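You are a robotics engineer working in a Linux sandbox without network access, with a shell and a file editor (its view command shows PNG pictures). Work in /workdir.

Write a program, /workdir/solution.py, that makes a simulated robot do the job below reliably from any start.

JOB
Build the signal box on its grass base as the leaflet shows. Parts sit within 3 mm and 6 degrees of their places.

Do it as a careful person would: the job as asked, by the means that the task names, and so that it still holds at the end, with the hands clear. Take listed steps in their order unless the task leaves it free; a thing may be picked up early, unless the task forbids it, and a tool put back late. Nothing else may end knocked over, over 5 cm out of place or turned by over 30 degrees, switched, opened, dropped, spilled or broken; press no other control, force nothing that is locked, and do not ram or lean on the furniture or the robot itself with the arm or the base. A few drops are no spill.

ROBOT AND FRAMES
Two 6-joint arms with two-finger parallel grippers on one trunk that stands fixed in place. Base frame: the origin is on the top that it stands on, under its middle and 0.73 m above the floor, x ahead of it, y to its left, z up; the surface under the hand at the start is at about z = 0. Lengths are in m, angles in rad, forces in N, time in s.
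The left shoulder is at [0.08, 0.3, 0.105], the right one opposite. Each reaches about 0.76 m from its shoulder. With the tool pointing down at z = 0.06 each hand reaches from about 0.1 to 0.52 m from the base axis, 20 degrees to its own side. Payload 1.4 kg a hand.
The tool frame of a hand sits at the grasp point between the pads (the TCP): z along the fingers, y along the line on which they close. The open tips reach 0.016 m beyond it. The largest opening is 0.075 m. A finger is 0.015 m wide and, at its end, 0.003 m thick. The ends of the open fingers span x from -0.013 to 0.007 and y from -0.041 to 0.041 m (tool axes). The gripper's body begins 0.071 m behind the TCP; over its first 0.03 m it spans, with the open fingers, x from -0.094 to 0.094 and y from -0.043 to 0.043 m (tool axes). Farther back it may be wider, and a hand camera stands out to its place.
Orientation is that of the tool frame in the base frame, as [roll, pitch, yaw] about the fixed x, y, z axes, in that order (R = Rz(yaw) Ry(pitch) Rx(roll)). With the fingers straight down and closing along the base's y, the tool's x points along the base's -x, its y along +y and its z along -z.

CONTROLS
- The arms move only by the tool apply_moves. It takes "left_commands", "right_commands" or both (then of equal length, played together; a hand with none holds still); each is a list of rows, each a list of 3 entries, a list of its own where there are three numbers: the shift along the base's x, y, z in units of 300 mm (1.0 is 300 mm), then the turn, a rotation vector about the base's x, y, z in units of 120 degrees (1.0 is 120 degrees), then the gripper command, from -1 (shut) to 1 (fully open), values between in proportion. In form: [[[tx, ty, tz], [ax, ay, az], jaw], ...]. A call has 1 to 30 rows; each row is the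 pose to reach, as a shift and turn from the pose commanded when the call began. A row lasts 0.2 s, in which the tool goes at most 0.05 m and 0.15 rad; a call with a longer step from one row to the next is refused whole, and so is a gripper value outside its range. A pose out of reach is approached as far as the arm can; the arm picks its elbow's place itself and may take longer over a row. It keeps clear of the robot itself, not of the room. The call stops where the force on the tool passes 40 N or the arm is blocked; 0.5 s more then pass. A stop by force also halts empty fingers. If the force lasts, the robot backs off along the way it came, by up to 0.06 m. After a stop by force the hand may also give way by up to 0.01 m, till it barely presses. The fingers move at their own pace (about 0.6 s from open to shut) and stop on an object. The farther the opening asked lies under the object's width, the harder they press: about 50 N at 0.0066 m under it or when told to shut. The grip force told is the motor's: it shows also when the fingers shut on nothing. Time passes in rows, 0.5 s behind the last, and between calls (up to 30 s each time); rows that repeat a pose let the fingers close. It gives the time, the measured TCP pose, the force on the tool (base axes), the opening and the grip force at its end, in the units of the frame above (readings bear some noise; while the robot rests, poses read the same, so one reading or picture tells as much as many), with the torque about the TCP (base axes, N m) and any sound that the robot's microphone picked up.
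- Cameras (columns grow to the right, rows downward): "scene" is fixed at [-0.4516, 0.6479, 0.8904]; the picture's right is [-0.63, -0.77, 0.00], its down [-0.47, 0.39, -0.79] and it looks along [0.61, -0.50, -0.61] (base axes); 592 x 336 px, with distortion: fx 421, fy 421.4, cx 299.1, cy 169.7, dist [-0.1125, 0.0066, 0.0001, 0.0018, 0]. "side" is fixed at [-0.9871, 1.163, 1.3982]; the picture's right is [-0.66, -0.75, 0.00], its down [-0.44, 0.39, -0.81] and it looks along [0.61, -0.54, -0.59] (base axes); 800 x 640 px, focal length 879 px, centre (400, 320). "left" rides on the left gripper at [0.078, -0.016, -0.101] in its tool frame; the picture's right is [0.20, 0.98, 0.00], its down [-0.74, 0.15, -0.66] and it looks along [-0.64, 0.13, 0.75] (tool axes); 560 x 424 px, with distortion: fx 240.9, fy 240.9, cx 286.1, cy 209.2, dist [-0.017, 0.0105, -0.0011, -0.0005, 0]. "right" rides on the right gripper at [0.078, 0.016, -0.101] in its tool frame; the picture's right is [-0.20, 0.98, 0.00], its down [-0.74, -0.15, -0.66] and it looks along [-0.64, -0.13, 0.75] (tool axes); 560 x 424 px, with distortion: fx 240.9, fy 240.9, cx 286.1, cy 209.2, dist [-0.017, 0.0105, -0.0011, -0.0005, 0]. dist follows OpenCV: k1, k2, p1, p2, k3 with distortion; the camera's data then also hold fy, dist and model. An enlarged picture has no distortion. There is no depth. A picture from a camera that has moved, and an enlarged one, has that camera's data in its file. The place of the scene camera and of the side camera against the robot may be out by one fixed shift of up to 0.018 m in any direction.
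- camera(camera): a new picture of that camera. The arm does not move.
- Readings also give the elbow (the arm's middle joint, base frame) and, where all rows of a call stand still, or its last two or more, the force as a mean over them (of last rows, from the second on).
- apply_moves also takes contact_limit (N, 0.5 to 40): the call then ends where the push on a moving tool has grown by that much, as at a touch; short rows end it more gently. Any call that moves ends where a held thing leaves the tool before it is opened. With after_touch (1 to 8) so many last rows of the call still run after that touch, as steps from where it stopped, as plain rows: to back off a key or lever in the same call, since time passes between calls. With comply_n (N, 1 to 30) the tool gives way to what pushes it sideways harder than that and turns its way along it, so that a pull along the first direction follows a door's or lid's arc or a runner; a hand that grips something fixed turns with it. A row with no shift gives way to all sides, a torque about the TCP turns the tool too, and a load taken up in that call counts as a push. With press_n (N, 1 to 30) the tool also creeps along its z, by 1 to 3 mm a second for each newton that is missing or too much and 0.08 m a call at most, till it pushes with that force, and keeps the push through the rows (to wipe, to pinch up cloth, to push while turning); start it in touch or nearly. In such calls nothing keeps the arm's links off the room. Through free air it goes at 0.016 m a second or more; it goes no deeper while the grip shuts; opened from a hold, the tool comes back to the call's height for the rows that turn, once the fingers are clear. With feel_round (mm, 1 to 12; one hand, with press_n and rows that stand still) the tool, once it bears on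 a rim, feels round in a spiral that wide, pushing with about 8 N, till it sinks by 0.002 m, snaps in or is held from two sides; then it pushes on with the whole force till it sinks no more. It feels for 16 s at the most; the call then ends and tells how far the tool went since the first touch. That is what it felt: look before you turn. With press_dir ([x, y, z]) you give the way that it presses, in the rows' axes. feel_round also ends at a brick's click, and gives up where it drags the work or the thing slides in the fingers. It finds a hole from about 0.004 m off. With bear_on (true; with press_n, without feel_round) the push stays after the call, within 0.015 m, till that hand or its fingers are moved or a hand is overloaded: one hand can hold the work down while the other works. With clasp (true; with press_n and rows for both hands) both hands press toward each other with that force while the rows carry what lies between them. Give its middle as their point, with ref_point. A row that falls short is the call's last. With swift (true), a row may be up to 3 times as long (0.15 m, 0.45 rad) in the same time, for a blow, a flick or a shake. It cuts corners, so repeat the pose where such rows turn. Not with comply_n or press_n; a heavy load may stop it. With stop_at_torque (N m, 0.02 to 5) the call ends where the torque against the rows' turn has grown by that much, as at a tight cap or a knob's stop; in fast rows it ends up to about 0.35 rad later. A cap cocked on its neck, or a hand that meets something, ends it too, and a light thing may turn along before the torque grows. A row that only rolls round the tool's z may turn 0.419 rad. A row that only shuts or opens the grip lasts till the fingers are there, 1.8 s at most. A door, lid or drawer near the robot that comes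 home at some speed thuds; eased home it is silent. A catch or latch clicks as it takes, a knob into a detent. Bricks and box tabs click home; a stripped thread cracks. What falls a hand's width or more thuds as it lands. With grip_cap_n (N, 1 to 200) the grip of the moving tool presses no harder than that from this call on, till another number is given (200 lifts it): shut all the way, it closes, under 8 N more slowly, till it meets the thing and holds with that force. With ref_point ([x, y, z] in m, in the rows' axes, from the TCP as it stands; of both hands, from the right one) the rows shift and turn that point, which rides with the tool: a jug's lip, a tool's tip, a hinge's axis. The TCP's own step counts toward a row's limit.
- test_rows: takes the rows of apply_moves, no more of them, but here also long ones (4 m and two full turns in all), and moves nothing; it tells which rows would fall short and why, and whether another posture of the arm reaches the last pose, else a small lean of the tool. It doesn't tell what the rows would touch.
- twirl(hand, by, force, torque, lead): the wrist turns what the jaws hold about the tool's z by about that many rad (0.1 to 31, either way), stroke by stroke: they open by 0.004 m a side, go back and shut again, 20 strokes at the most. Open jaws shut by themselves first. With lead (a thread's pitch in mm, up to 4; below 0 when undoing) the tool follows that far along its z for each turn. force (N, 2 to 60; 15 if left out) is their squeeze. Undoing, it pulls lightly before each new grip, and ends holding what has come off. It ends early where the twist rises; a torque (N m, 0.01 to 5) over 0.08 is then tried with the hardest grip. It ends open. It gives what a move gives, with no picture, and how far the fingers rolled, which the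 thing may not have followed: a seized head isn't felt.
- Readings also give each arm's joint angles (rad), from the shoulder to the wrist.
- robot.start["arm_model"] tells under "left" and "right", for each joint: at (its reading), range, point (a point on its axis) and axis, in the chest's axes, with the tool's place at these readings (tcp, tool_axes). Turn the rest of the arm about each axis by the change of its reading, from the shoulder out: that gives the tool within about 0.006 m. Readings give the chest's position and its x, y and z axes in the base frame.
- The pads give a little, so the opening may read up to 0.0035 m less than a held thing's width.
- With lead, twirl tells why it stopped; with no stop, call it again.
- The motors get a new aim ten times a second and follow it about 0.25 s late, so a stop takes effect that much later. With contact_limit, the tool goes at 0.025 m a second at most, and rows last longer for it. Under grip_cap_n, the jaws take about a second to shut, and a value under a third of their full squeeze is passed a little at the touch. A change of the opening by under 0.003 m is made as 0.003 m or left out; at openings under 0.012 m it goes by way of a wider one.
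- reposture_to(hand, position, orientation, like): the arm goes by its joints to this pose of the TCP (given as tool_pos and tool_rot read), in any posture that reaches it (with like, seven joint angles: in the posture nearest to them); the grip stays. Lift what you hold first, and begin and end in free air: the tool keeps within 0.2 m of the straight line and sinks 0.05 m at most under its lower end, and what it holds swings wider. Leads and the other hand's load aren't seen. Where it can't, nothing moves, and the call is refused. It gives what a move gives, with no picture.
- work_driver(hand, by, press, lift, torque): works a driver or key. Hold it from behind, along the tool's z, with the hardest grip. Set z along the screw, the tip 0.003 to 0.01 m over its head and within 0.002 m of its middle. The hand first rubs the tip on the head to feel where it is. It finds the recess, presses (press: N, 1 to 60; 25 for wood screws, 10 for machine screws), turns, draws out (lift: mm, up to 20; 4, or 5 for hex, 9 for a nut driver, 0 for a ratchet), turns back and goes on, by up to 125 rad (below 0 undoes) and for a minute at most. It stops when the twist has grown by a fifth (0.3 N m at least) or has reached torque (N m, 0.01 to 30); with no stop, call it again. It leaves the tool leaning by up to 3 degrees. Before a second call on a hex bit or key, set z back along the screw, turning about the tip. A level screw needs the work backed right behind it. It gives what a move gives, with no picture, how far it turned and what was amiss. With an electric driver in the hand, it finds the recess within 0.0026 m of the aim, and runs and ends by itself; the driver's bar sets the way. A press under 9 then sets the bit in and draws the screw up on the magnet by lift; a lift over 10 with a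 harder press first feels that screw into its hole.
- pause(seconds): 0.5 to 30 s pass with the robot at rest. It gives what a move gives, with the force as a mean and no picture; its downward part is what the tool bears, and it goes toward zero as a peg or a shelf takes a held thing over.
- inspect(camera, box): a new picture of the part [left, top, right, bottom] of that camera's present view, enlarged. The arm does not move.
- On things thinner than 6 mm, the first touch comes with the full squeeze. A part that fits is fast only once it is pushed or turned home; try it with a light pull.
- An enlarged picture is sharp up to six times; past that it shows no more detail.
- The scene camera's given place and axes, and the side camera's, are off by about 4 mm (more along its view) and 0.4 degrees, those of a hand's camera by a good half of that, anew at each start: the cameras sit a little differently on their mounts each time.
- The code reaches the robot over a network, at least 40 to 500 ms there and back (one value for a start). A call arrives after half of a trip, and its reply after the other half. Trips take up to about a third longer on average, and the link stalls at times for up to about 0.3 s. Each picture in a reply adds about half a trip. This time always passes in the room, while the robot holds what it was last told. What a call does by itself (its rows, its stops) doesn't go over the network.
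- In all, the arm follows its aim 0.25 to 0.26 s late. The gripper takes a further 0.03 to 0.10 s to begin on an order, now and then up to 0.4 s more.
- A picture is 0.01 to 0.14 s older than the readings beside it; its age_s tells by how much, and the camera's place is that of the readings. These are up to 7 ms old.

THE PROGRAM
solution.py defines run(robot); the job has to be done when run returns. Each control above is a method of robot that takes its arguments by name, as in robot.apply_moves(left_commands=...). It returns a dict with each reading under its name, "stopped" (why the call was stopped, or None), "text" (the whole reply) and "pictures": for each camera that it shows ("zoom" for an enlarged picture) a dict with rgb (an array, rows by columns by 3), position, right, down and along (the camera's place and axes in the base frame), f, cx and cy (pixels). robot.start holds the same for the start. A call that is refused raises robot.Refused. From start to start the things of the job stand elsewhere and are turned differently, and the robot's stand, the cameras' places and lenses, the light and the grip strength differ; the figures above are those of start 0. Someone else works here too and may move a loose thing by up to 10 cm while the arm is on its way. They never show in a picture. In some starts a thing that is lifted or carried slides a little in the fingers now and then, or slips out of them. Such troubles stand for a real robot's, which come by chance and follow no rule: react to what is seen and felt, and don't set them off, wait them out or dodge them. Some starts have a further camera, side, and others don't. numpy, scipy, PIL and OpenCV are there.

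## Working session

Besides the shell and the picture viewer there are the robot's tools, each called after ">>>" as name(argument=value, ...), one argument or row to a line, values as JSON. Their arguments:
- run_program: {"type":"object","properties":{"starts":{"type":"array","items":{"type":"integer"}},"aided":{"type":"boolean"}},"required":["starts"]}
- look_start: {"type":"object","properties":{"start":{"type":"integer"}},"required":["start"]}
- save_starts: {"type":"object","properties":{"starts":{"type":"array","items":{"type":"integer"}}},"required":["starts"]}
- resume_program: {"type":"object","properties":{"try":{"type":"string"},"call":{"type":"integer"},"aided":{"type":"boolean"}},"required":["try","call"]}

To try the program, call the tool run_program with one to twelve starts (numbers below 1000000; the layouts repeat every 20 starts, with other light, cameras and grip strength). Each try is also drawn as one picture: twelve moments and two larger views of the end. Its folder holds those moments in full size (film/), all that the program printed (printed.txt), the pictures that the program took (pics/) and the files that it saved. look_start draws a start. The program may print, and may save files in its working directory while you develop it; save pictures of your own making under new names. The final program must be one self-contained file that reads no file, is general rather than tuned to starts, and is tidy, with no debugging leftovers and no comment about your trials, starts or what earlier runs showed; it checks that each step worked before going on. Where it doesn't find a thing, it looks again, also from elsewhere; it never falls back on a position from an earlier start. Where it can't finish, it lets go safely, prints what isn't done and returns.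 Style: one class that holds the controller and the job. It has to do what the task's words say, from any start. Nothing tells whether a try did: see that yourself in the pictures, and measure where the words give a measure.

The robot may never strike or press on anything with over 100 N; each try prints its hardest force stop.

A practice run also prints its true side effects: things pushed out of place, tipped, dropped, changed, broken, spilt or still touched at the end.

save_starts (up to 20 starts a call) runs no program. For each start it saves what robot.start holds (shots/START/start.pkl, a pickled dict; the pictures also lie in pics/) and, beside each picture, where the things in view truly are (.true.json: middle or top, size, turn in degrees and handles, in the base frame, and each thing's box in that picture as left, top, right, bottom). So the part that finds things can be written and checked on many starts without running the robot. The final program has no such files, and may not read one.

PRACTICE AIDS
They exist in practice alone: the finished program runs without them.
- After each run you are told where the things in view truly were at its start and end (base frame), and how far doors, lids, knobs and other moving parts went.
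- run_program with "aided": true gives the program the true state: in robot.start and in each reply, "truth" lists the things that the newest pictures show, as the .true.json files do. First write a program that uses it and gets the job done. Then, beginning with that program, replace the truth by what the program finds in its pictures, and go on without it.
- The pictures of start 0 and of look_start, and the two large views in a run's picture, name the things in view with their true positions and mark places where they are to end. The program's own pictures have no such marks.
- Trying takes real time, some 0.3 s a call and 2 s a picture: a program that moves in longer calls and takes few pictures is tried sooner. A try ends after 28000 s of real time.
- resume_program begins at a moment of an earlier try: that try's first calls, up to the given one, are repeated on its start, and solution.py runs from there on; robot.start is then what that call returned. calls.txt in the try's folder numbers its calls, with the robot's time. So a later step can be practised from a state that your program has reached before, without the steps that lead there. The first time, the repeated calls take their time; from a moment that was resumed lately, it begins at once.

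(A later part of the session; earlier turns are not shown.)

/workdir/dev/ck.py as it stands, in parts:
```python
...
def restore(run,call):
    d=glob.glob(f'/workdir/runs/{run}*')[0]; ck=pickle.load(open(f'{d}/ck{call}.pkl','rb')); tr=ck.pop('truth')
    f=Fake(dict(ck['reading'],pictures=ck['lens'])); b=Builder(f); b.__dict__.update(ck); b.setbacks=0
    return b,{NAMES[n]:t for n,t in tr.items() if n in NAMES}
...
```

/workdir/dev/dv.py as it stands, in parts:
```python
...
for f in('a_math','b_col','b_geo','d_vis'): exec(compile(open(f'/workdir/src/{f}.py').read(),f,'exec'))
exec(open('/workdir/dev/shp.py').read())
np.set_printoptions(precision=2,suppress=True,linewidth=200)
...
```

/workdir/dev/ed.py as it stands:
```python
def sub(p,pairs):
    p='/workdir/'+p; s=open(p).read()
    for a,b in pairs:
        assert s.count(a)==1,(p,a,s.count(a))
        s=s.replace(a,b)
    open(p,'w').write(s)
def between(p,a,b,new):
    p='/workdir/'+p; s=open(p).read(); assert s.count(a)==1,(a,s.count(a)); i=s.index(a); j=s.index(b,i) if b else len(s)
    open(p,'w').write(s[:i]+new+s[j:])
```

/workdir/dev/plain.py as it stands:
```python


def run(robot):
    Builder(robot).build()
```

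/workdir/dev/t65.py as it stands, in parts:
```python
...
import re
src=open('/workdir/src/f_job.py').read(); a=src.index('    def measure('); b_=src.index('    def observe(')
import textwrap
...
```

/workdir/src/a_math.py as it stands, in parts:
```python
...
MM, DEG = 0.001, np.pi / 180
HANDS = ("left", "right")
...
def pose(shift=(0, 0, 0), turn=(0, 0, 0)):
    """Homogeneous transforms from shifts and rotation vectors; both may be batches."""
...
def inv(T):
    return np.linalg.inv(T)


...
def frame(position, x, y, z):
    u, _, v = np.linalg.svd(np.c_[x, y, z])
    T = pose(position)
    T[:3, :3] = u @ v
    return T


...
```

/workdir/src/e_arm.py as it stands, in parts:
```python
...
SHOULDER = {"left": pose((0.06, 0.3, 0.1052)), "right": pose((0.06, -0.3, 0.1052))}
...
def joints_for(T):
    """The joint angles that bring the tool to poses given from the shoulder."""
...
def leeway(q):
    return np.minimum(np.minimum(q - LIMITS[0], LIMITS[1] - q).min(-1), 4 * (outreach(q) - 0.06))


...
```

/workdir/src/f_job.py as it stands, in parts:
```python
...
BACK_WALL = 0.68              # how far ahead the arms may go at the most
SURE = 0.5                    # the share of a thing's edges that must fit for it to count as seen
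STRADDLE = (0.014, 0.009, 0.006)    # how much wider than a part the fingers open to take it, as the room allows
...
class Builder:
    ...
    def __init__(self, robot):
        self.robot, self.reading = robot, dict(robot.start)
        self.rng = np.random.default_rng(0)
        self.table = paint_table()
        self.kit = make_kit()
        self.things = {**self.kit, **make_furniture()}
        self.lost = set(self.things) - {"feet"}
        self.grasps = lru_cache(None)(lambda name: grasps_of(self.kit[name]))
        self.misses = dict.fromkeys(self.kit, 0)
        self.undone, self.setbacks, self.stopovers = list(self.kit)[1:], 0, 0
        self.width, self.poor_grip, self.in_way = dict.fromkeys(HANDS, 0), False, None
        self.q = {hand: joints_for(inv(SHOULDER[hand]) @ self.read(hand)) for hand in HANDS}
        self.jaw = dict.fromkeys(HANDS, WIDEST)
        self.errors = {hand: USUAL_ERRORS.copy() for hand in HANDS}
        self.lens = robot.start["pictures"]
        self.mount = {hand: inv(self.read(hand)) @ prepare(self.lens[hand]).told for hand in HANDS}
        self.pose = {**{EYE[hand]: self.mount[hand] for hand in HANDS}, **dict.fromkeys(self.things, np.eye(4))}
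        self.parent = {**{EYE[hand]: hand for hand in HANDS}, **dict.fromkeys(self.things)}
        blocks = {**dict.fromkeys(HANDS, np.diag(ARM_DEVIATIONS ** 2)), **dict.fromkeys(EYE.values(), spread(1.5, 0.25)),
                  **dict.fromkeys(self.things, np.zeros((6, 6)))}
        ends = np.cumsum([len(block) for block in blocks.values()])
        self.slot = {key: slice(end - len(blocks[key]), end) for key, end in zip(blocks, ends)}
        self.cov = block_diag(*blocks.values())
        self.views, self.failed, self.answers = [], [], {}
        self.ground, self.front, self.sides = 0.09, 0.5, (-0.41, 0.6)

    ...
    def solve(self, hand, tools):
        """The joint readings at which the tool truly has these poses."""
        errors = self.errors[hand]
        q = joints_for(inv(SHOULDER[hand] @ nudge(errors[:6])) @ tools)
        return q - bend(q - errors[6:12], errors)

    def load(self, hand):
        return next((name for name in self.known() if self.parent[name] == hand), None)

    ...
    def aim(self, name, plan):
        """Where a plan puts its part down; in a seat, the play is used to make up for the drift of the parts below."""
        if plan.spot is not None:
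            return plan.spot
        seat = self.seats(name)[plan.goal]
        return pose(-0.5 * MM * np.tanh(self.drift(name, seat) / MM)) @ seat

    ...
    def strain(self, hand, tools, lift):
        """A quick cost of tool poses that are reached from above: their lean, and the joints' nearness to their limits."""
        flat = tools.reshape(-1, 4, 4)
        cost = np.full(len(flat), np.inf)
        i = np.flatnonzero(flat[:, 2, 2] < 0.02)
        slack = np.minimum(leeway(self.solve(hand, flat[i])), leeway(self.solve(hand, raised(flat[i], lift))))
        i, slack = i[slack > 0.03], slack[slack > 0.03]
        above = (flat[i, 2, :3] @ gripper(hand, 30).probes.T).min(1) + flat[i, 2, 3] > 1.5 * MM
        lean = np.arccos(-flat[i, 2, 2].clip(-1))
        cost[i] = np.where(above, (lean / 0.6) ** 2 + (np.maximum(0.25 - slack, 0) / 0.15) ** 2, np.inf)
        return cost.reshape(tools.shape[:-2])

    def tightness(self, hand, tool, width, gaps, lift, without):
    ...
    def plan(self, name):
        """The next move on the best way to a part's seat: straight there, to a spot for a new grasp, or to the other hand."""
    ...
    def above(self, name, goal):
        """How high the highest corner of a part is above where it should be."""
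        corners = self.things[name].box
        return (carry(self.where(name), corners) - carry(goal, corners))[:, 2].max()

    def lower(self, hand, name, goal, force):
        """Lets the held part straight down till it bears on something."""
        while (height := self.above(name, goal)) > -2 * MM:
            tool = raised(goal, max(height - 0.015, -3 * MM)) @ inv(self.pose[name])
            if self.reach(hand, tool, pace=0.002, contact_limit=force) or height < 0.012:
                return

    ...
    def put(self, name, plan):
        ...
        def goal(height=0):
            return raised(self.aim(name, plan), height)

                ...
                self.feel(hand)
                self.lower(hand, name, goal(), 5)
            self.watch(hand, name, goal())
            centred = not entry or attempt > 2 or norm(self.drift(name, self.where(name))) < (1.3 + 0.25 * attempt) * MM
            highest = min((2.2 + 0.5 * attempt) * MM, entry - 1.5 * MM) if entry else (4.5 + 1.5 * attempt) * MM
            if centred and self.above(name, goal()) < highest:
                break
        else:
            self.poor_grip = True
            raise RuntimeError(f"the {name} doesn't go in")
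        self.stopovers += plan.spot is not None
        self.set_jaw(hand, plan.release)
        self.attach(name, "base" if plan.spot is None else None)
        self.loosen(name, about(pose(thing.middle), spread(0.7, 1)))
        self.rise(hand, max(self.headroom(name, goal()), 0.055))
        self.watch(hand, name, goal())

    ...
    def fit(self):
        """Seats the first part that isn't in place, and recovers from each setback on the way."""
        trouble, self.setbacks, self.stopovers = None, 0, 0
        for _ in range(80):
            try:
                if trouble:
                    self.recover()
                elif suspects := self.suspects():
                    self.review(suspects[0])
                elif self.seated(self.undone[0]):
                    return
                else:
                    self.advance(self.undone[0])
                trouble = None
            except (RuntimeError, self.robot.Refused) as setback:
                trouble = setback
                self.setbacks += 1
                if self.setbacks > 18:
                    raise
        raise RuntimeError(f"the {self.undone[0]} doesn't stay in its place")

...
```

>>> run_program(
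  starts=[1000,1003,1006,1013,1015,1018],
  aided=false,
)

```text
start 1000: the program ran to its end; ended at 1200 s after 532 calls; force stops 0; side effects: none; picture: runs/043_start1000/film.png
truly, at the start (base frame, m): signal box base middle [0.298, -0.044, 0.035], turned -161.0 degrees; brick staircase middle [0.407, -0.414, 0.047], turned -88.0 degrees; window wall middle [0.389, 0.287, 0.035], turned -90.0 degrees; long plain wall middle [0.442, 0.287, 0.035], turned -90.0 degrees; door wall middle [0.414, 0.193, 0.035], turned 0.0 degrees; short plain wall middle [0.414, 0.143, 0.035], turned 0.0 degrees; cabin floor middle [0.262, 0.277, 0.025], turned -87.0 degrees; lever frame middle [0.312, 0.157, 0.023], turned -96.0 degrees; iron stove middle [0.327, 0.345, 0.025], turned -27.0 degrees; glazed cabin middle [0.399, -0.263, 0.03], turned -26.0 degrees; slate roof middle [0.242, -0.288, 0.028], turned -171.0 degrees; brick chimney middle [0.428, -0.366, 0.027], turned 160.0 degrees; water butt middle [0.271, -0.443, 0.021], turned 151.0 degrees; signal box roof board middle [0.333, -0.328, 0.013], turned -88.0 degrees; signal box wall board middle [0.334, 0.235, 0.013], turned -90.0 degrees; signal box leaflet middle [0.628, -0.07, 0.133], turned -89.0 degrees
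truly, at the end (base frame, m): signal box base middle [0.298, -0.045, 0.035], turned -161.0 degrees; brick staircase middle [0.22, -0.062, 0.055], turned -161.0 degrees; window wall middle [0.288, -0.015, 0.043], turned -161.0 degrees; long plain wall middle [0.308, -0.074, 0.043], turned 19.0 degrees; short plain wall middle [0.246, -0.062, 0.043], turned -71.0 degrees; cabin floor middle [0.299, -0.045, 0.082], turned -161.0 degrees; lever frame middle [0.301, -0.027, 0.093], turned 19.0 degrees; iron stove middle [0.269, -0.07, 0.095], turned 61.0 degrees; glazed cabin middle [0.298, -0.045, 0.096], turned -161.0 degrees; slate roof middle [0.299, -0.045, 0.133], turned -161.0 degrees; brick chimney middle [0.265, -0.057, 0.158], turned 109.0 degrees; water butt middle [0.369, 0.003, 0.029], turned 179.0 degrees; signal box roof board middle [0.333, -0.328, 0.013], turned -88.0 degrees; signal box wall board middle [0.334, 0.235, 0.013], turned -90.0 degrees; signal box leaflet middle [0.628, -0.07, 0.133], turned -89.0 degrees

start 1003: the program ran to its end; ended at 1202 s after 515 calls; force stops 0; side effects: none; picture: runs/043_start1003/film.png
truly, at the start (base frame, m): signal box base middle [0.258, -0.019, 0.035], turned 1.0 degrees; brick staircase middle [0.362, -0.448, 0.047], turned -102.0 degrees; window wall middle [0.389, 0.287, 0.035], turned -90.0 degrees; long plain wall middle [0.442, 0.287, 0.035], turned -90.0 degrees; door wall middle [0.414, 0.193, 0.035], turned 0.0 degrees; short plain wall middle [0.414, 0.143, 0.035], turned 0.0 degrees; cabin floor middle [0.262, 0.277, 0.025], turned -87.0 degrees; lever frame middle [0.312, 0.157, 0.023], turned -96.0 degrees; iron stove middle [0.155, 0.136, 0.017], turned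 164.0 degrees; glazed cabin middle [0.41, -0.357, 0.03], turned -99.0 degrees; slate roof middle [0.278, -0.291, 0.028], turned -126.0 degrees; brick chimney middle [0.405, -0.206, 0.007], turned -99.0 degrees; water butt middle [0.173, -0.443, 0.021], turned -117.0 degrees; signal box wall board middle [0.334, 0.235, 0.013], turned -90.0 degrees; signal box roof board middle [0.312, -0.347, 0.013], turned -102.0 degrees; signal box leaflet middle [0.628, -0.048, 0.133], turned -91.0 degrees
truly, at the end (base frame, m): signal box base middle [0.259, -0.019, 0.035], turned 1.0 degrees; brick staircase middle [0.338, -0.026, 0.055], turned 2.0 degrees; window wall middle [0.259, -0.05, 0.043], turned 2.0 degrees; long plain wall middle [0.258, 0.012, 0.043], turned 1.0 degrees; door wall middle [0.204, -0.02, 0.043], turned -89.0 degrees; short plain wall middle [0.314, -0.018, 0.043], turned -89.0 degrees; cabin floor middle [0.258, -0.018, 0.082], turned 1.0 degrees; lever frame middle [0.251, -0.036, 0.093], turned 1.0 degrees; iron stove middle [0.295, -0.004, 0.095], turned 155.0 degrees; glazed cabin middle [0.259, -0.018, 0.096], turned 1.0 degrees; slate roof middle [0.259, -0.018, 0.133], turned 1.0 degrees; brick chimney middle [0.296, -0.017, 0.158], turned 1.0 degrees; water butt middle [0.177, -0.044, 0.029], turned 179.0 degrees; signal box roof board middle [0.312, -0.347, 0.013], turned -102.0 degrees; signal box wall board middle [0.334, 0.235, 0.013], turned -90.0 degrees; signal box leaflet middle [0.628, -0.048, 0.133], turned -91.0 degrees

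start 1006: the program did not end by itself; ended at 53103 s after 30784 calls; force stops 0; side effects: sb butt is still touched; picture: runs/043_start1006/film.png
truly, at the start (base frame, m): signal box base middle [0.248, 0.103, 0.035], turned -72.0 degrees; brick staircase middle [0.403, -0.263, 0.047], turned -87.0 degrees; window wall middle [0.393, 0.44, 0.035], turned -92.0 degrees; long plain wall middle [0.446, 0.439, 0.035], turned -92.0 degrees; door wall middle [0.416, 0.346, 0.035], turned -2.0 degrees; short plain wall middle [0.414, 0.296, 0.035], turned -2.0 degrees; cabin floor middle [0.266, 0.434, 0.025], turned -89.0 degrees; lever frame middle [0.313, 0.313, 0.023], turned -98.0 degrees; iron stove middle [0.235, 0.313, 0.025], turned -92.0 degrees; glazed cabin middle [0.43, -0.095, 0.03], turned -88.0 degrees; slate roof middle [0.254, -0.144, 0.028], turned -83.0 degrees; brick chimney middle [0.355, -0.323, 0.007], turned -14.0 degrees; water butt middle [0.15, -0.226, 0.01], turned 149.0 degrees; signal box wall board middle [0.337, 0.39, 0.013], turned -92.0 degrees; signal box roof board middle [0.328, -0.179, 0.013], turned -87.0 degrees; signal box leaflet middle [0.615, 0.121, 0.133], turned -92.0 degrees
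truly, at the end (base frame, m): signal box base middle [0.246, 0.102, 0.035], turned -71.0 degrees; brick staircase middle [0.403, -0.263, 0.047], turned -87.0 degrees; window wall middle [0.393, 0.44, 0.035], turned -92.0 degrees; long plain wall middle [0.446, 0.439, 0.035], turned -92.0 degrees; door wall middle [0.416, 0.346, 0.035], turned -2.0 degrees; short plain wall middle [0.414, 0.296, 0.035], turned -2.0 degrees; cabin floor middle [0.266, 0.434, 0.025], turned -89.0 degrees; lever frame middle [0.313, 0.313, 0.023], turned -98.0 degrees; iron stove middle [0.235, 0.313, 0.025], turned -92.0 degrees; glazed cabin middle [0.43, -0.095, 0.03], turned -88.0 degrees; slate roof middle [0.254, -0.144, 0.028], turned -83.0 degrees; brick chimney middle [0.355, -0.323, 0.007], turned -14.0 degrees; water butt middle [0.197, 0.17, 0.043], turned 3.0 degrees; signal box wall board middle [0.337, 0.39, 0.013], turned -92.0 degrees; signal box roof board middle [0.328, -0.179, 0.013], turned -87.0 degrees; signal box leaflet middle [0.615, 0.121, 0.133], turned -92.0 degrees

start 1013: the program ran to its end; ended at 1686 s after 1560 calls; force stops 0; side effects: none; picture: runs/043_start1013/film.png
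truly, at the start (base frame, m): signal box base middle [0.354, 0.165, 0.035], turned -90.0 degrees; brick staircase middle [0.404, -0.203, 0.047], turned -90.0 degrees; window wall middle [0.384, 0.496, 0.035], turned -86.0 degrees; long plain wall middle [0.437, 0.499, 0.035], turned -86.0 degrees; door wall middle [0.415, 0.404, 0.035], turned 4.0 degrees; short plain wall middle [0.418, 0.354, 0.035], turned 4.0 degrees; cabin floor middle [0.258, 0.478, 0.025], turned -83.0 degrees; lever frame middle [0.316, 0.361, 0.023], turned -92.0 degrees; iron stove middle [0.238, 0.354, 0.025], turned -86.0 degrees; glazed cabin middle [0.43, -0.08, 0.03], turned 97.0 degrees; slate roof middle [0.28, -0.103, 0.028], turned 6.0 degrees; brick chimney middle [0.501, -0.183, 0.019], turned 98.0 degrees; water butt middle [0.124, -0.185, 0.013], turned 7.0 degrees; signal box wall board middle [0.333, 0.44, 0.013], turned -86.0 degrees; signal box roof board middle [0.334, -0.115, 0.013], turned -90.0 degrees; signal box leaflet middle [0.619, 0.127, 0.133], turned -92.0 degrees
truly, at the end (base frame, m): signal box base middle [0.354, 0.165, 0.035], turned -90.0 degrees; brick staircase middle [0.346, 0.085, 0.055], turned -90.0 degrees; window wall middle [0.323, 0.164, 0.043], turned 90.0 degrees; long plain wall middle [0.385, 0.164, 0.043], turned 90.0 degrees; door wall middle [0.354, 0.219, 0.043], turned 0.0 degrees; short plain wall middle [0.355, 0.11, 0.043], turned 0.0 degrees; cabin floor middle [0.355, 0.165, 0.082], turned -90.0 degrees; lever frame middle [0.337, 0.173, 0.093], turned 90.0 degrees; iron stove middle [0.369, 0.129, 0.095], turned -109.0 degrees; glazed cabin middle [0.355, 0.164, 0.096], turned -90.0 degrees; slate roof middle [0.356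, 0.164, 0.133], turned -90.0 degrees; brick chimney middle [0.356, 0.129, 0.158], turned 89.0 degrees; water butt middle [0.332, 0.247, 0.029], turned -66.0 degrees; signal box wall board middle [0.333, 0.44, 0.013], turned -86.0 degrees; signal box roof board middle [0.334, -0.115, 0.013], turned -90.0 degrees; signal box leaflet middle [0.619, 0.127, 0.133], turned -92.0 degrees

start 1015: the program ran to its end; ended at 1381 s after 833 calls; force stops 0; side effects: none; picture: runs/043_start1015/film.png
truly, at the start (base frame, m): signal box base middle [0.372, 0.066, 0.035], turned 81.0 degrees; brick staircase middle [0.401, -0.319, 0.047], turned -90.0 degrees; window wall middle [0.389, 0.387, 0.035], turned -90.0 degrees; long plain wall middle [0.442, 0.387, 0.035], turned -90.0 degrees; door wall middle [0.414, 0.293, 0.035], turned 0.0 degrees; short plain wall middle [0.414, 0.243, 0.035], turned 0.0 degrees; cabin floor middle [0.262, 0.377, 0.025], turned -87.0 degrees; lever frame middle [0.312, 0.257, 0.023], turned -96.0 degrees; iron stove middle [0.156, 0.271, 0.017], turned 0.0 degrees; glazed cabin middle [0.407, -0.189, 0.03], turned -93.0 degrees; slate roof middle [0.273, -0.163, 0.028], turned 58.0 degrees; brick chimney middle [0.495, -0.289, 0.019], turned 91.0 degrees; water butt middle [0.151, -0.224, 0.01], turned -89.0 degrees; signal box wall board middle [0.334, 0.335, 0.013], turned -90.0 degrees; signal box roof board middle [0.331, -0.231, 0.013], turned -90.0 degrees; signal box leaflet middle [0.61, 0.086, 0.133], turned -88.0 degrees
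truly, at the end (base frame, m): signal box base middle [0.372, 0.066, 0.035], turned 81.0 degrees; brick staircase middle [0.394, 0.143, 0.055], turned 82.0 degrees; window wall middle [0.403, 0.061, 0.043], turned 81.0 degrees; long plain wall middle [0.341, 0.07, 0.043], turned -99.0 degrees; door wall middle [0.364, 0.011, 0.043], turned -9.0 degrees; short plain wall middle [0.381, 0.12, 0.043], turned -9.0 degrees; cabin floor middle [0.372, 0.065, 0.082], turned 81.0 degrees; lever frame middle [0.388, 0.055, 0.093], turned -99.0 degrees; iron stove middle [0.364, 0.103, 0.095], turned 47.0 degrees; glazed cabin middle [0.373, 0.065, 0.096], turned 81.0 degrees; slate roof middle [0.373, 0.065, 0.133], turned 81.0 degrees; brick chimney middle [0.379, 0.101, 0.158], turned 80.0 degrees; water butt middle [0.382, -0.018, 0.029], turned 171.0 degrees; signal box wall board middle [0.334, 0.335, 0.013], turned -90.0 degrees; signal box roof board middle [0.331, -0.231, 0.013], turned -90.0 degrees; signal box leaflet middle [0.61, 0.086, 0.133], turned -88.0 degrees

start 1018: the program ran to its end; ended at 1539 s after 720 calls; force stops 0; side effects: none; picture: runs/043_start1018/film.png
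truly, at the start (base frame, m): signal box base middle [0.239, 0.122, 0.035], turned -180.0 degrees; brick staircase middle [0.401, -0.244, 0.047], turned -89.0 degrees; window wall middle [0.389, 0.487, 0.035], turned -90.0 degrees; long plain wall middle [0.442, 0.487, 0.035], turned -90.0 degrees; door wall middle [0.414, 0.393, 0.035], turned 0.0 degrees; short plain wall middle [0.414, 0.343, 0.035], turned 0.0 degrees; cabin floor middle [0.262, 0.477, 0.025], turned -87.0 degrees; lever frame middle [0.312, 0.357, 0.023], turned -96.0 degrees; iron stove middle [0.132, 0.392, 0.017], turned -22.0 degrees; glazed cabin middle [0.405, -0.114, 0.03], turned -92.0 degrees; slate roof middle [0.271, -0.119, 0.028], turned -31.0 degrees; brick chimney middle [0.451, -0.207, 0.027], turned 61.0 degrees; water butt middle [0.107, -0.093, 0.013], turned -15.0 degrees; signal box roof board middle [0.33, -0.157, 0.013], turned -89.0 degrees; signal box wall board middle [0.334, 0.435, 0.013], turned -90.0 degrees; green plug middle [0.264, 0.904, 0.007], turned -90.0 degrees
truly, at the end (base frame, m): signal box base middle [0.239, 0.122, 0.035], turned -180.0 degrees; brick staircase middle [0.16, 0.131, 0.055], turned 180.0 degrees; window wall middle [0.239, 0.153, 0.043], turned 180.0 degrees; long plain wall middle [0.239, 0.091, 0.043], turned -180.0 degrees; door wall middle [0.294, 0.123, 0.043], turned -90.0 degrees; short plain wall middle [0.184, 0.123, 0.043], turned -90.0 degrees; cabin floor middle [0.239, 0.121, 0.082], turned -180.0 degrees; lever frame middle [0.246, 0.138, 0.093], turned 179.0 degrees; iron stove middle [0.203, 0.108, 0.095], turned -118.0 degrees; glazed cabin middle [0.238, 0.122, 0.096], turned -180.0 degrees; slate roof middle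 [0.238, 0.122, 0.133], turned -180.0 degrees; brick chimney middle [0.202, 0.122, 0.158], turned 0.0 degrees; water butt middle [0.32, 0.145, 0.029], turned -37.0 degrees; signal box wall board middle [0.334, 0.435, 0.013], turned -90.0 degrees; signal box roof board middle [0.33, -0.157, 0.013], turned -89.0 degrees; signal box leaflet middle [0.611, 0.206, 0.133], turned -90.0 degrees
```

```bash
cd /workdir/runs/043_start1006; ls | head; wc -l calls.txt; cat printed.txt | head -5; ls pics | wc -l; ls pics | tail -3; awk '{print $2,$3,$4}' calls.txt | head -2; grep -n "inspect\|camera" calls.txt | tail -3 | cut -c1-200; n=$(grep -n "inspect\|camera" calls.txt | tail -1 | cut -d: -f1); sed -n "$((n-6)),$((n+12))p" calls.txt | cut -c1-330; tail -2 calls.txt | cut -c1-330; df -h /workdir | tail -1; grep -n "while " /workdir/solution.py; ls -ld --time-style=full-iso /workdir/runs/043_*
```

```text
calls.txt
film
film.png
pics
printed.txt
solution.py
30784 calls.txt
180
396_zoom.png
397_zoom.json
397_zoom.png
3.3 s apply_moves
6.3 s apply_moves
350:350 601.1 s inspect
355:355 612.2 s inspect
356:356 612.9 s inspect
350 601.1 s inspect
351 606.4 s apply_moves
352 607.9 s apply_moves
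353 609.9 s apply_moves
354 611.8 s apply_moves
355 612.2 s inspect
356 612.9 s inspect
357 614.9 s apply_moves
358 616.9 s apply_moves
359 619.0 s apply_moves
360 620.6 s apply_moves
361 622.1 s apply_moves
362 623.9 s apply_moves
363 625.6 s apply_moves
364 627.4 s apply_moves
365 629.1 s apply_moves
366 630.8 s apply_moves
367 632.6 s apply_moves
368 634.4 s apply_moves
30783 53100.6 s apply_moves
30784 53102.3 s apply_moves
/dev/vda        252G   25G   58G  30% /
541:    while reach > 4:
689:    while len(left) and len(kept) < 20:
1421:        while name != "base":
1737:        while (height := self.above(name, goal)) > -2 * MM:
1882:            while self.undone:
drwxr-xr-x 4 agent agent 4096 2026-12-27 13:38:25.733702775 +0000 /workdir/runs/043_start1000
drwxr-xr-x 4 agent agent 4096 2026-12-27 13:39:01.917704301 +0000 /workdir/runs/043_start1003
drwxr-xr-x 4 agent agent 4096 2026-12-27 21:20:43.554872710 +0000 /workdir/runs/043_start1006
drwxr-xr-x 4 agent agent 4096 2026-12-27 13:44:37.317718448 +0000 /workdir/runs/043_start1013
drwxr-xr-x 4 agent agent 4096 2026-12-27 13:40:26.413707865 +0000 /workdir/runs/043_start1015
drwxr-xr-x 4 agent agent 4096 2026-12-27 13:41:05.765709525 +0000 /workdir/runs/043_start1018
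```

```bash
cd /workdir; python3 - <<'E'
import sys; sys.path.insert(0,'/workdir/dev')
from ed import *
sub('src/f_job.py',[('''        """Lets the held part straight down till it bears on something."""
        while (height := self.above(name, goal)) > -2 * MM:
''','''        """Lets the held part straight down till it bears on something or sinks no more."""
        height = np.inf
        while height - 2 * MM > (height := self.above(name, goal)) > -2 * MM:
''')])
# the chained test reads the old height first
seq=iter([.06,.045,.03,.014,.0139,.0139]); h=float('inf'); n=0
while h-.002>(h:=next(seq))>-.002: n+=1
print('steps',n)
E
for d in runs/03[89]* runs/04[02]*; do echo -n "$(basename $d | cut -c10-):$(tail -1 $d/calls.txt | awk '{printf "%d",$2}') "; done; echo; pgrep -af python | head -5; free -m | head -2
```

```text
steps 4
220:1147 222:1744 223:1196 224:2210 225:1787 226:1306 227:1827 228:1681 230:1421 231:1453 234:1254 236:1601 221:2548 233:1635 235:1504 237:1744 238:2221 239:1237 242:1460 244:1897 249:1725 252:1675 257:1620 258:1601 
               total        used        free      shared  buff/cache   available
Mem:            3984         321        3711          13         151        3663
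```

View /workdir/runs/043_start1006/pics/397_zoom.png

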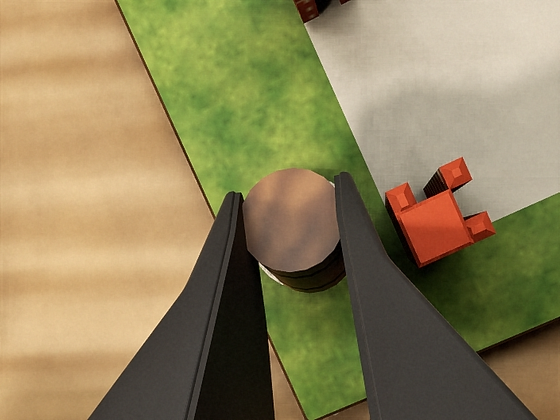

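View /workdir/runs/043_start1006/film.png

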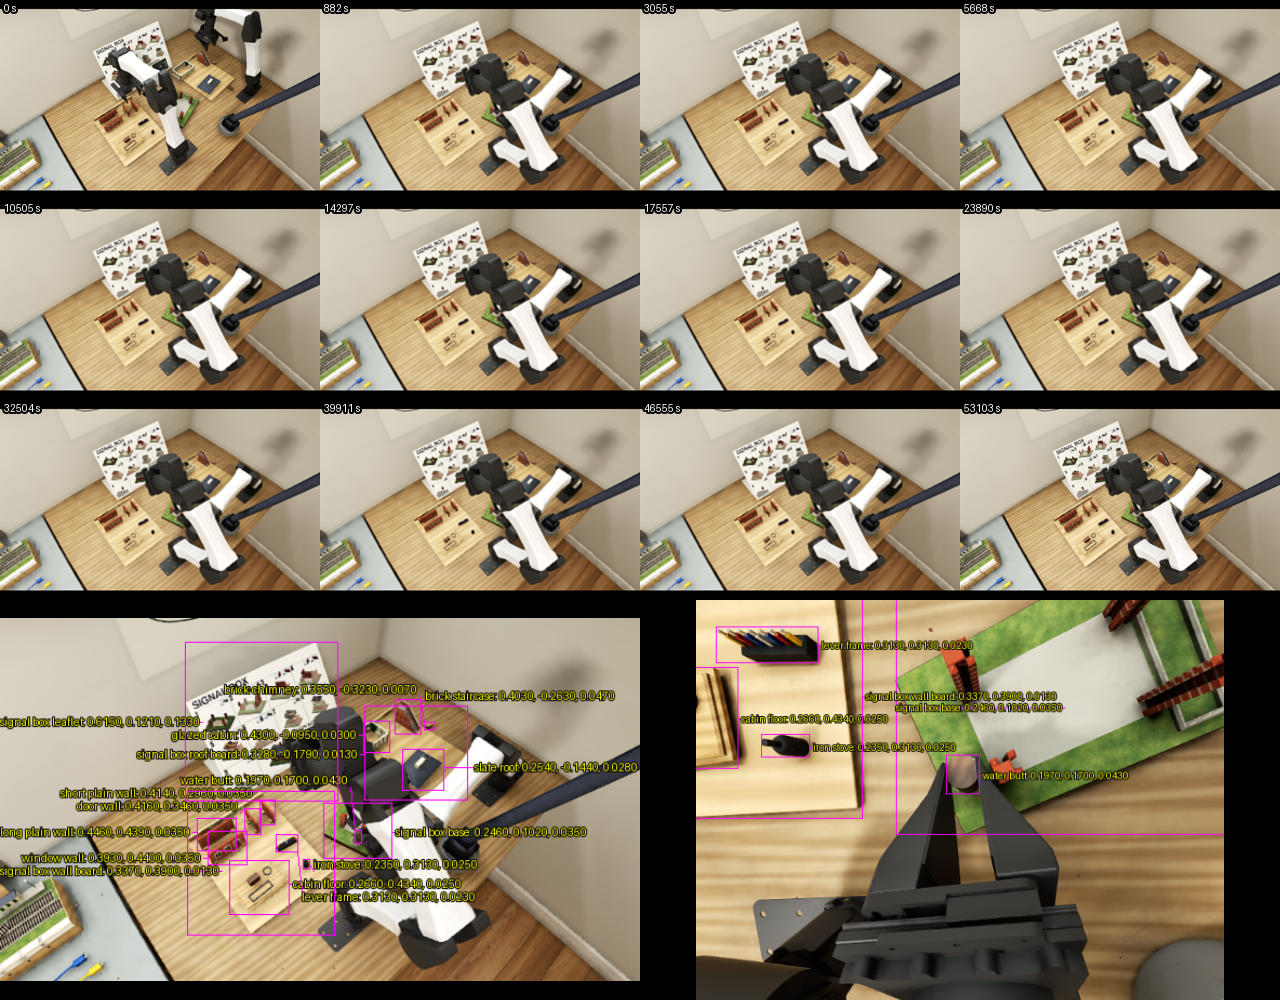

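```bash
cd /workdir; python3 - <<'E'
import sys; sys.path.insert(0,'/workdir/dev')
from ed import *
sub('src/f_job.py',[
('''SURE = 0.5 ''','''PATIENCE = 4000               # the time after which a setback ends the job
SURE = 0.5 '''),
('self.views, self.failed, self.answers = [], [], {}','self.views, self.failed, self.balked, self.answers = [], [], [], {}'),
('''        """A quick cost of tool poses that are reached from above: their lean, and the joints' nearness to their limits."""
''','''        """A quick cost of tool poses that are reached from above: their lean, the joints' nearness to their limits,
        and their likeness to those at which the part didn't go in."""
'''),
('''        return cost.reshape(tools.shape[:-2])
''','''        cost += sum(6 * np.exp(-((flat - tool)[:, :3] ** 2 * (1, 1, 1, 1e3)).sum((1, 2)))
                    for by, tool in self.balked if by == hand)
        return cost.reshape(tools.shape[:-2])
'''),
('''            self.poor_grip = True
''','''            self.poor_grip = True
            self.balked.append((hand, goal() @ inv(self.pose[name])))
'''),
('trouble, self.setbacks, self.stopovers = None, 0, 0','trouble, self.setbacks, self.stopovers, self.balked = None, 0, 0, []'),
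('if self.setbacks > 18:','if self.setbacks > 18 or self.reading["time"] > PATIENCE:'),
])
E
dev/mk.sh dev/plain.py; cd dev; cat > t82.py <<'E'
from ck import *
b,tr=restore('042_start252',259); name=b.undone[0]; print(b.reading['time'])
for _ in range(2):
    p=b.plan(name); T=b.aim(name,p)@inv(b.pose[name]); print(p.hand,p.cost,p.goal,p.spot is None,b.solve(p.hand,T)); b.balked.append((p.hand,T))
calls=[]; b.reach=lambda *a,**k: calls.append(1); b.lower(p.hand,name,b.aim(name,p),5); print('stalled lower made',len(calls),'call')
j=json.load(open('/workdir/runs/043_start1006/pics/397_zoom.json')); C=frame(j['position'],j['right'],j['down'],j['along'])
for h in HANDS:
    T=C@inv(b.mount[h]); q=joints_for(inv(SHOULDER[h])@T); print(h,T[:3,3],q,leeway(q),b.mount[h][:3,3])
E
timeout 50 python3 t82.py 2>&1 | tail -8
```

```text
1903 solution.py
665.3
left 0.8471336124549332 23 True [-0.65  0.46  1.36  1.25 -0.04 -1.19]
left 0.853404517721448 11 True [-0.87  0.38  1.47  1.23 -0.04  1.73]
stalled lower made 1 call
left [0.19 0.17 0.07] [-1.6  -0.53  2.41  1.35  0.63  1.9 ] 0.15686989638932713 [ 0.08 -0.02 -0.1 ]
right [0.19 0.17 0.07] [ 1.58  0.79  0.92  1.36 -0.63 -1.59] 0.41228651272767425 [ 0.08  0.02 -0.1 ]
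```

>>> run_program(
  starts=[1006,1002,1007,1009,1012,1016],
  aided=false,
)

```text
start 1006: the program ran to its end; ended at 1506 s after 642 calls; force stops 0; side effects: none; picture: runs/044_start1006/film.png
truly, at the start (base frame, m): signal box base middle [0.248, 0.103, 0.035], turned -72.0 degrees; brick staircase middle [0.403, -0.263, 0.047], turned -87.0 degrees; window wall middle [0.393, 0.44, 0.035], turned -92.0 degrees; long plain wall middle [0.446, 0.439, 0.035], turned -92.0 degrees; door wall middle [0.416, 0.346, 0.035], turned -2.0 degrees; short plain wall middle [0.414, 0.296, 0.035], turned -2.0 degrees; cabin floor middle [0.266, 0.434, 0.025], turned -89.0 degrees; lever frame middle [0.313, 0.313, 0.023], turned -98.0 degrees; iron stove middle [0.235, 0.313, 0.025], turned -92.0 degrees; glazed cabin middle [0.43, -0.095, 0.03], turned -88.0 degrees; slate roof middle [0.254, -0.144, 0.028], turned -83.0 degrees; brick chimney middle [0.355, -0.323, 0.007], turned -14.0 degrees; water butt middle [0.15, -0.226, 0.01], turned 149.0 degrees; signal box wall board middle [0.337, 0.39, 0.013], turned -92.0 degrees; signal box roof board middle [0.328, -0.179, 0.013], turned -87.0 degrees; signal box leaflet middle [0.615, 0.121, 0.133], turned -92.0 degrees
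truly, at the end (base frame, m): signal box base middle [0.248, 0.103, 0.035], turned -72.0 degrees; brick staircase middle [0.263, 0.026, 0.055], turned -72.0 degrees; window wall middle [0.218, 0.094, 0.043], turned 108.0 degrees; long plain wall middle [0.277, 0.113, 0.043], turned 108.0 degrees; door wall middle [0.231, 0.156, 0.043], turned 18.0 degrees; short plain wall middle [0.264, 0.051, 0.043], turned 18.0 degrees; cabin floor middle [0.248, 0.104, 0.082], turned -72.0 degrees; lever frame middle [0.229, 0.106, 0.093], turned -72.0 degrees; iron stove middle [0.272, 0.074, 0.095], turned -30.0 degrees; glazed cabin middle [0.249, 0.104, 0.096], turned -72.0 degrees; slate roof middle [0.249, 0.104, 0.133], turned -72.0 degrees; brick chimney middle [0.26, 0.07, 0.158], turned 106.0 degrees; water butt middle [0.202, 0.175, 0.029], turned -131.0 degrees; signal box wall board middle [0.337, 0.39, 0.013], turned -92.0 degrees; signal box roof board middle [0.328, -0.179, 0.013], turned -87.0 degrees; signal box leaflet middle [0.615, 0.121, 0.133], turned -92.0 degrees

start 1002: the program ran to its end; ended at 1284 s after 912 calls; force stops 0; side effects: none; picture: runs/044_start1002/film.png
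truly, at the start (base frame, m): signal box base middle [0.341, -0.046, 0.035], turned -158.0 degrees; brick staircase middle [0.407, -0.415, 0.047], turned -90.0 degrees; window wall middle [0.389, 0.287, 0.035], turned -90.0 degrees; long plain wall middle [0.442, 0.287, 0.035], turned -90.0 degrees; door wall middle [0.414, 0.193, 0.035], turned 0.0 degrees; short plain wall middle [0.414, 0.143, 0.035], turned 0.0 degrees; cabin floor middle [0.262, 0.277, 0.025], turned -87.0 degrees; lever frame middle [0.312, 0.157, 0.023], turned -96.0 degrees; iron stove middle [0.159, 0.229, 0.017], turned 96.0 degrees; glazed cabin middle [0.415, -0.246, 0.03], turned 167.0 degrees; slate roof middle [0.251, -0.262, 0.028], turned 16.0 degrees; brick chimney middle [0.435, -0.325, 0.027], turned -118.0 degrees; water butt middle [0.195, -0.391, 0.021], turned 115.0 degrees; signal box roof board middle [0.337, -0.327, 0.013], turned -90.0 degrees; signal box wall board middle [0.334, 0.235, 0.013], turned -90.0 degrees; signal box leaflet middle [0.618, -0.015, 0.133], turned -90.0 degrees
truly, at the end (base frame, m): signal box base middle [0.341, -0.046, 0.035], turned -158.0 degrees; brick staircase middle [0.264, -0.067, 0.055], turned -158.0 degrees; window wall middle [0.33, -0.017, 0.043], turned 22.0 degrees; long plain wall middle [0.352, -0.075, 0.043], turned 22.0 degrees; door wall middle [0.392, -0.026, 0.043], turned -69.0 degrees; cabin floor middle [0.341, -0.046, 0.082], turned -158.0 degrees; lever frame middle [0.342, -0.027, 0.093], turned 21.0 degrees; glazed cabin middle [0.341, -0.046, 0.096], turned -158.0 degrees; slate roof middle [0.342, -0.046, 0.133], turned -158.0 degrees; brick chimney middle [0.308, -0.06, 0.158], turned -158.0 degrees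; water butt middle [0.409, 0.005, 0.029], turned -93.0 degrees; signal box roof board middle [0.337, -0.327, 0.013], turned -90.0 degrees; signal box wall board middle [0.335, 0.235, 0.013], turned -90.0 degrees; yellow plug middle [0.348, 0.698, 0.007], turned -90.0 degrees; green plug middle [0.264, 0.704, 0.007], turned -90.0 degrees

start 1007: the program ran to its end; ended at 1289 s after 527 calls; force stops 0; side effects: none; picture: runs/044_start1007/film.png
truly, at the start (base frame, m): signal box base middle [0.267, -0.133, 0.035], turned -111.0 degrees; brick staircase middle [0.404, -0.503, 0.047], turned -90.0 degrees; window wall middle [0.389, 0.187, 0.035], turned -90.0 degrees; long plain wall middle [0.442, 0.187, 0.035], turned -90.0 degrees; door wall middle [0.414, 0.093, 0.035], turned 0.0 degrees; short plain wall middle [0.414, 0.043, 0.035], turned 0.0 degrees; cabin floor middle [0.262, 0.177, 0.025], turned -87.0 degrees; lever frame middle [0.312, 0.057, 0.023], turned -96.0 degrees; iron stove middle [0.154, 0.136, 0.017], turned 90.0 degrees; glazed cabin middle [0.414, -0.424, 0.03], turned -5.0 degrees; slate roof middle [0.244, -0.468, 0.028], turned -107.0 degrees; brick chimney middle [0.393, -0.259, 0.007], turned -20.0 degrees; water butt middle [0.106, -0.468, 0.013], turned 88.0 degrees; signal box roof board middle [0.334, -0.415, 0.013], turned -90.0 degrees; signal box wall board middle [0.334, 0.135, 0.013], turned -90.0 degrees; signal box leaflet middle [0.621, -0.171, 0.133], turned -91.0 degrees
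truly, at the end (base frame, m): signal box base middle [0.267, -0.133, 0.035], turned -111.0 degrees; brick staircase middle [0.231, -0.204, 0.055], turned -111.0 degrees; window wall middle [0.238, -0.122, 0.043], turned -111.0 degrees; long plain wall middle [0.296, -0.144, 0.043], turned -111.0 degrees; door wall middle [0.287, -0.082, 0.043], turned -21.0 degrees; short plain wall middle [0.248, -0.184, 0.043], turned -21.0 degrees; cabin floor middle [0.267, -0.133, 0.082], turned -111.0 degrees; lever frame middle [0.254, -0.12, 0.093], turned -111.0 degrees; iron stove middle [0.267, -0.172, 0.095], turned 54.0 degrees; glazed cabin middle [0.267, -0.133, 0.096], turned -111.0 degrees; slate roof middle [0.266, -0.132, 0.133], turned -111.0 degrees; brick chimney middle [0.254, -0.166, 0.158], turned -20.0 degrees; water butt middle [0.276, -0.048, 0.029], turned 135.0 degrees; signal box roof board middle [0.334, -0.415, 0.013], turned -90.0 degrees; signal box wall board middle [0.334, 0.135, 0.013], turned -90.0 degrees; yellow plug middle [0.348, 0.598, 0.007], turned -90.0 degrees

start 1009: the program ran to its end; ended at 1316 s after 597 calls; force stops 0; side effects: none; picture: runs/044_start1009/film.png
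truly, at the start (base frame, m): signal box base middle [0.315, 0.061, 0.035], turned -170.0 degrees; brick staircase middle [0.404, -0.303, 0.047], turned -90.0 degrees; window wall middle [0.385, 0.395, 0.035], turned -88.0 degrees; long plain wall middle [0.438, 0.396, 0.035], turned -88.0 degrees; door wall middle [0.413, 0.302, 0.035], turned 2.0 degrees; short plain wall middle [0.415, 0.252, 0.035], turned 2.0 degrees; cabin floor middle [0.259, 0.381, 0.025], turned -85.0 degrees; lever frame middle [0.313, 0.262, 0.023], turned -94.0 degrees; iron stove middle [0.235, 0.258, 0.025], turned -88.0 degrees; glazed cabin middle [0.409, -0.173, 0.03], turned -93.0 degrees; slate roof middle [0.279, -0.205, 0.028], turned 6.0 degrees; brick chimney middle [0.353, -0.374, 0.007], turned -47.0 degrees; water butt middle [0.256, -0.329, 0.021], turned 88.0 degrees; signal box wall board middle [0.332, 0.341, 0.013], turned -88.0 degrees; signal box roof board middle [0.334, -0.215, 0.013], turned -90.0 degrees; signal box leaflet middle [0.613, 0.058, 0.133], turned -88.0 degrees
truly, at the end (base frame, m): signal box base middle [0.316, 0.061, 0.035], turned -170.0 degrees; brick staircase middle [0.236, 0.056, 0.055], turned -170.0 degrees; window wall middle [0.31, 0.092, 0.043], turned 10.0 degrees; long plain wall middle [0.321, 0.031, 0.043], turned 11.0 degrees; door wall middle [0.37, 0.071, 0.043], turned -80.0 degrees; short plain wall middle [0.262, 0.051, 0.043], turned -80.0 degrees; cabin floor middle [0.316, 0.061, 0.082], turned -170.0 degrees; lever frame middle [0.321, 0.079, 0.093], turned 11.0 degrees; iron stove middle [0.284, 0.041, 0.095], turned 134.0 degrees; glazed cabin middle [0.317, 0.06, 0.096], turned -170.0 degrees; slate roof middle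 [0.317, 0.06, 0.133], turned -170.0 degrees; brick chimney middle [0.282, 0.054, 0.158], turned -168.0 degrees; water butt middle [0.393, 0.098, 0.029], turned 158.0 degrees; signal box wall board middle [0.332, 0.341, 0.013], turned -88.0 degrees; signal box roof board middle [0.334, -0.215, 0.013], turned -90.0 degrees; signal box leaflet middle [0.613, 0.058, 0.133], turned -88.0 degrees

start 1012: the program ran to its end; ended at 503 s after 176 calls; force stops 0; side effects: none; picture: runs/044_start1012/film.png
truly, at the start (base frame, m): signal box base middle [0.24, -0.044, 0.035], turned -134.0 degrees; brick staircase middle [0.404, -0.403, 0.047], turned -90.0 degrees; window wall middle [0.39, 0.284, 0.035], turned -95.0 degrees; long plain wall middle [0.442, 0.279, 0.035], turned -95.0 degrees; door wall middle [0.406, 0.188, 0.035], turned -5.0 degrees; short plain wall middle [0.401, 0.138, 0.035], turned -5.0 degrees; cabin floor middle [0.262, 0.286, 0.025], turned -92.0 degrees; lever frame middle [0.301, 0.161, 0.023], turned -101.0 degrees; iron stove middle [0.223, 0.167, 0.025], turned -95.0 degrees; glazed cabin middle [0.406, -0.242, 0.03], turned -5.0 degrees; slate roof middle [0.262, -0.275, 0.028], turned -86.0 degrees; brick chimney middle [0.395, -0.369, 0.027], turned 83.0 degrees; water butt middle [0.168, -0.468, 0.01], turned -22.0 degrees; signal box wall board middle [0.33, 0.237, 0.013], turned -95.0 degrees; signal box roof board middle [0.334, -0.315, 0.013], turned -90.0 degrees; signal box leaflet middle [0.624, -0.02, 0.133], turned -93.0 degrees
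truly, at the end (base frame, m): signal box base middle [0.237, -0.054, 0.035], turned -131.0 degrees; brick staircase middle [0.404, -0.403, 0.047], turned -90.0 degrees; window wall middle [0.39, 0.284, 0.035], turned -95.0 degrees; long plain wall middle [0.442, 0.279, 0.035], turned -95.0 degrees; door wall middle [0.406, 0.188, 0.035], turned -5.0 degrees; short plain wall middle [0.401, 0.138, 0.035], turned -5.0 degrees; cabin floor middle [0.262, 0.286, 0.025], turned -92.0 degrees; lever frame middle [0.301, 0.161, 0.023], turned -101.0 degrees; iron stove middle [0.223, 0.167, 0.025], turned -95.0 degrees; glazed cabin middle [0.406, -0.242, 0.03], turned -5.0 degrees; slate roof middle [0.262, -0.275, 0.028], turned -86.0 degrees; brick chimney middle [0.395, -0.369, 0.027], turned 83.0 degrees; water butt middle [0.274, 0.023, 0.029], turned 80.0 degrees; signal box roof board middle [0.334, -0.315, 0.013], turned -90.0 degrees; signal box wall board middle [0.33, 0.237, 0.013], turned -95.0 degrees; yellow plug middle [0.348, 0.698, 0.007], turned -90.0 degrees
Not done (no way to take the butt to its place). Not in place: butt, stairs, short wall, long wall, door wall, window wall, floor, stove, levers, cabin, roof, chimney.

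start 1016: the program ran to its end; ended at 1556 s after 652 calls; force stops 0; side effects: none; picture: runs/044_start1016/film.png
truly, at the start (base frame, m): signal box base middle [0.356, -0.037, 0.035], turned 9.0 degrees; brick staircase middle [0.404, -0.415, 0.047], turned -91.0 degrees; window wall middle [0.386, 0.291, 0.035], turned -93.0 degrees; long plain wall middle [0.439, 0.288, 0.035], turned -93.0 degrees; door wall middle [0.407, 0.196, 0.035], turned -3.0 degrees; short plain wall middle [0.404, 0.146, 0.035], turned -3.0 degrees; cabin floor middle [0.259, 0.288, 0.025], turned -90.0 degrees; lever frame middle [0.303, 0.165, 0.023], turned -99.0 degrees; iron stove middle [0.238, 0.085, 0.017], turned -174.0 degrees; glazed cabin middle [0.412, -0.285, 0.03], turned -94.0 degrees; slate roof middle [0.27, -0.259, 0.028], turned -136.0 degrees; brick chimney middle [0.307, -0.446, 0.027], turned -6.0 degrees; water butt middle [0.128, -0.466, 0.013], turned -84.0 degrees; signal box roof board middle [0.336, -0.325, 0.013], turned -91.0 degrees; signal box wall board middle [0.329, 0.242, 0.013], turned -93.0 degrees; signal box leaflet middle [0.619, -0.103, 0.133], turned -90.0 degrees
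truly, at the end (base frame, m): signal box base middle [0.356, -0.037, 0.035], turned 9.0 degrees; brick staircase middle [0.435, -0.034, 0.055], turned 9.0 degrees; window wall middle [0.361, -0.068, 0.043], turned -171.0 degrees; long plain wall middle [0.352, -0.007, 0.043], turned -171.0 degrees; door wall middle [0.302, -0.047, 0.043], turned -81.0 degrees; short plain wall middle [0.411, -0.029, 0.043], turned -81.0 degrees; cabin floor middle [0.356, -0.038, 0.082], turned 9.0 degrees; lever frame middle [0.352, -0.055, 0.093], turned 9.0 degrees; iron stove middle [0.39, -0.018, 0.095], turned -107.0 degrees; glazed cabin middle [0.356, -0.037, 0.096], turned 9.0 degrees; slate roof middle [0.356, -0.037, 0.133], turned 9.0 degrees; brick chimney middle [0.391, -0.031, 0.158], turned 10.0 degrees; water butt middle [0.279, -0.073, 0.029], turned 62.0 degrees; signal box roof board middle [0.336, -0.325, 0.013], turned -91.0 degrees; signal box wall board middle [0.329, 0.242, 0.013], turned -93.0 degrees; signal box leaflet middle [0.619, -0.103, 0.133], turned -90.0 degrees
```

```bash
cd /workdir/runs/044_start1012; awk '{printf "%s:%d:%s ",$1,$2,substr($4,1,4)}' calls.txt | cut -d' ' -f60-; echo; ls pics | grep png | tail -45 | tr '\n' ' '; python3 - <<'E'
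import glob,cv2,numpy as np
fs=sorted(f for f in glob.glob('pics/*.png'))[-30:]
ims=[]
for f in fs:
    im=cv2.resize(cv2.imread(f),(300,226)); cv2.putText(im,f[5:-4],(4,16),0,.55,(0,255,255),2); ims.append(im)
cv2.imwrite('/workdir/pics/a.png',np.vstack([np.hstack(ims[i:i+6]) for i in range(0,30,6)]))
E
```

```text
60:152:insp 61:159:appl 62:165:appl 63:166:insp 64:169:appl 65:169:insp 66:176:appl 67:176:insp 68:182:appl 69:182:insp 70:187:appl 71:188:insp 72:195:appl 73:196:appl 74:197:insp 75:203:appl 76:203:insp 77:210:appl 78:212:appl 79:212:insp 80:216:appl 81:216:insp 82:223:appl 83:227:appl 84:227:insp 85:237:appl 86:239:appl 87:239:insp 88:244:appl 89:244:insp 90:251:appl 91:254:appl 92:254:insp 93:256:appl 94:256:insp 95:262:appl 96:263:insp 97:266:appl 98:267:insp 99:279:appl 100:279:came 101:279:insp 102:281:appl 103:286:appl 104:286:insp 105:288:appl 106:290:appl 107:291:appl 108:294:appl 109:304:appl 110:308:appl 111:308:came 112:309:insp 113:316:appl 114:318:appl 115:319:insp 116:319:insp 117:324:appl 118:327:appl 119:330:appl 120:333:appl 121:333:insp 122:333:insp 123:336:appl 124:338:appl 125:338:insp 126:338:insp 127:340:appl 128:343:appl 129:343:insp 130:344:insp 131:351:appl 132:352:appl 133:359:appl 134:363:appl 135:363:came 136:363:insp 137:365:appl 138:370:appl 139:370:insp 140:372:appl 141:374:appl 142:375:appl 143:378:appl 144:385:appl 145:387:appl 146:387:came 147:387:insp 148:392:appl 149:393:insp 150:393:insp 151:400:appl 152:403:appl 153:403:insp 154:403:insp 155:407:appl 156:410:appl 157:413:appl 158:415:appl 159:418:appl 160:431:appl 161:432:appl 162:432:insp 163:433:insp 164:436:appl 165:440:appl 166:443:appl 167:443:insp 168:443:insp 169:446:appl 170:451:appl 171:455:appl 172:485:appl 173:492:appl 174:493:appl 175:497:appl 176:502:appl 

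069_zoom.png 074_zoom.png 076_zoom.png 080_zoom.png 083_zoom.png 085_zoom.png 088_zoom.png 090_zoom.png 094_zoom.png 096_zoom.png 100_zoom.png 102_zoom.png 106_zoom.png 110_zoom.png 112_zoom.png 116_zoom.png 118_zoom.png 120_zoom.png 123_zoom.png 125_right.png 126_zoom.png 130_zoom.png 138_right.png 139_zoom.png 142_zoom.png 143_zoom.png 149_zoom.png 150_zoom.png 153_zoom.png 154_zoom.png 158_zoom.png 159_zoom.png 165_right.png 166_zoom.png 169_zoom.png 177_right.png 178_zoom.png 180_zoom.png 181_zoom.png 184_zoom.png 185_zoom.png 195_zoom.png 196_zoom.png 200_zoom.png 201_zoom.png 
```

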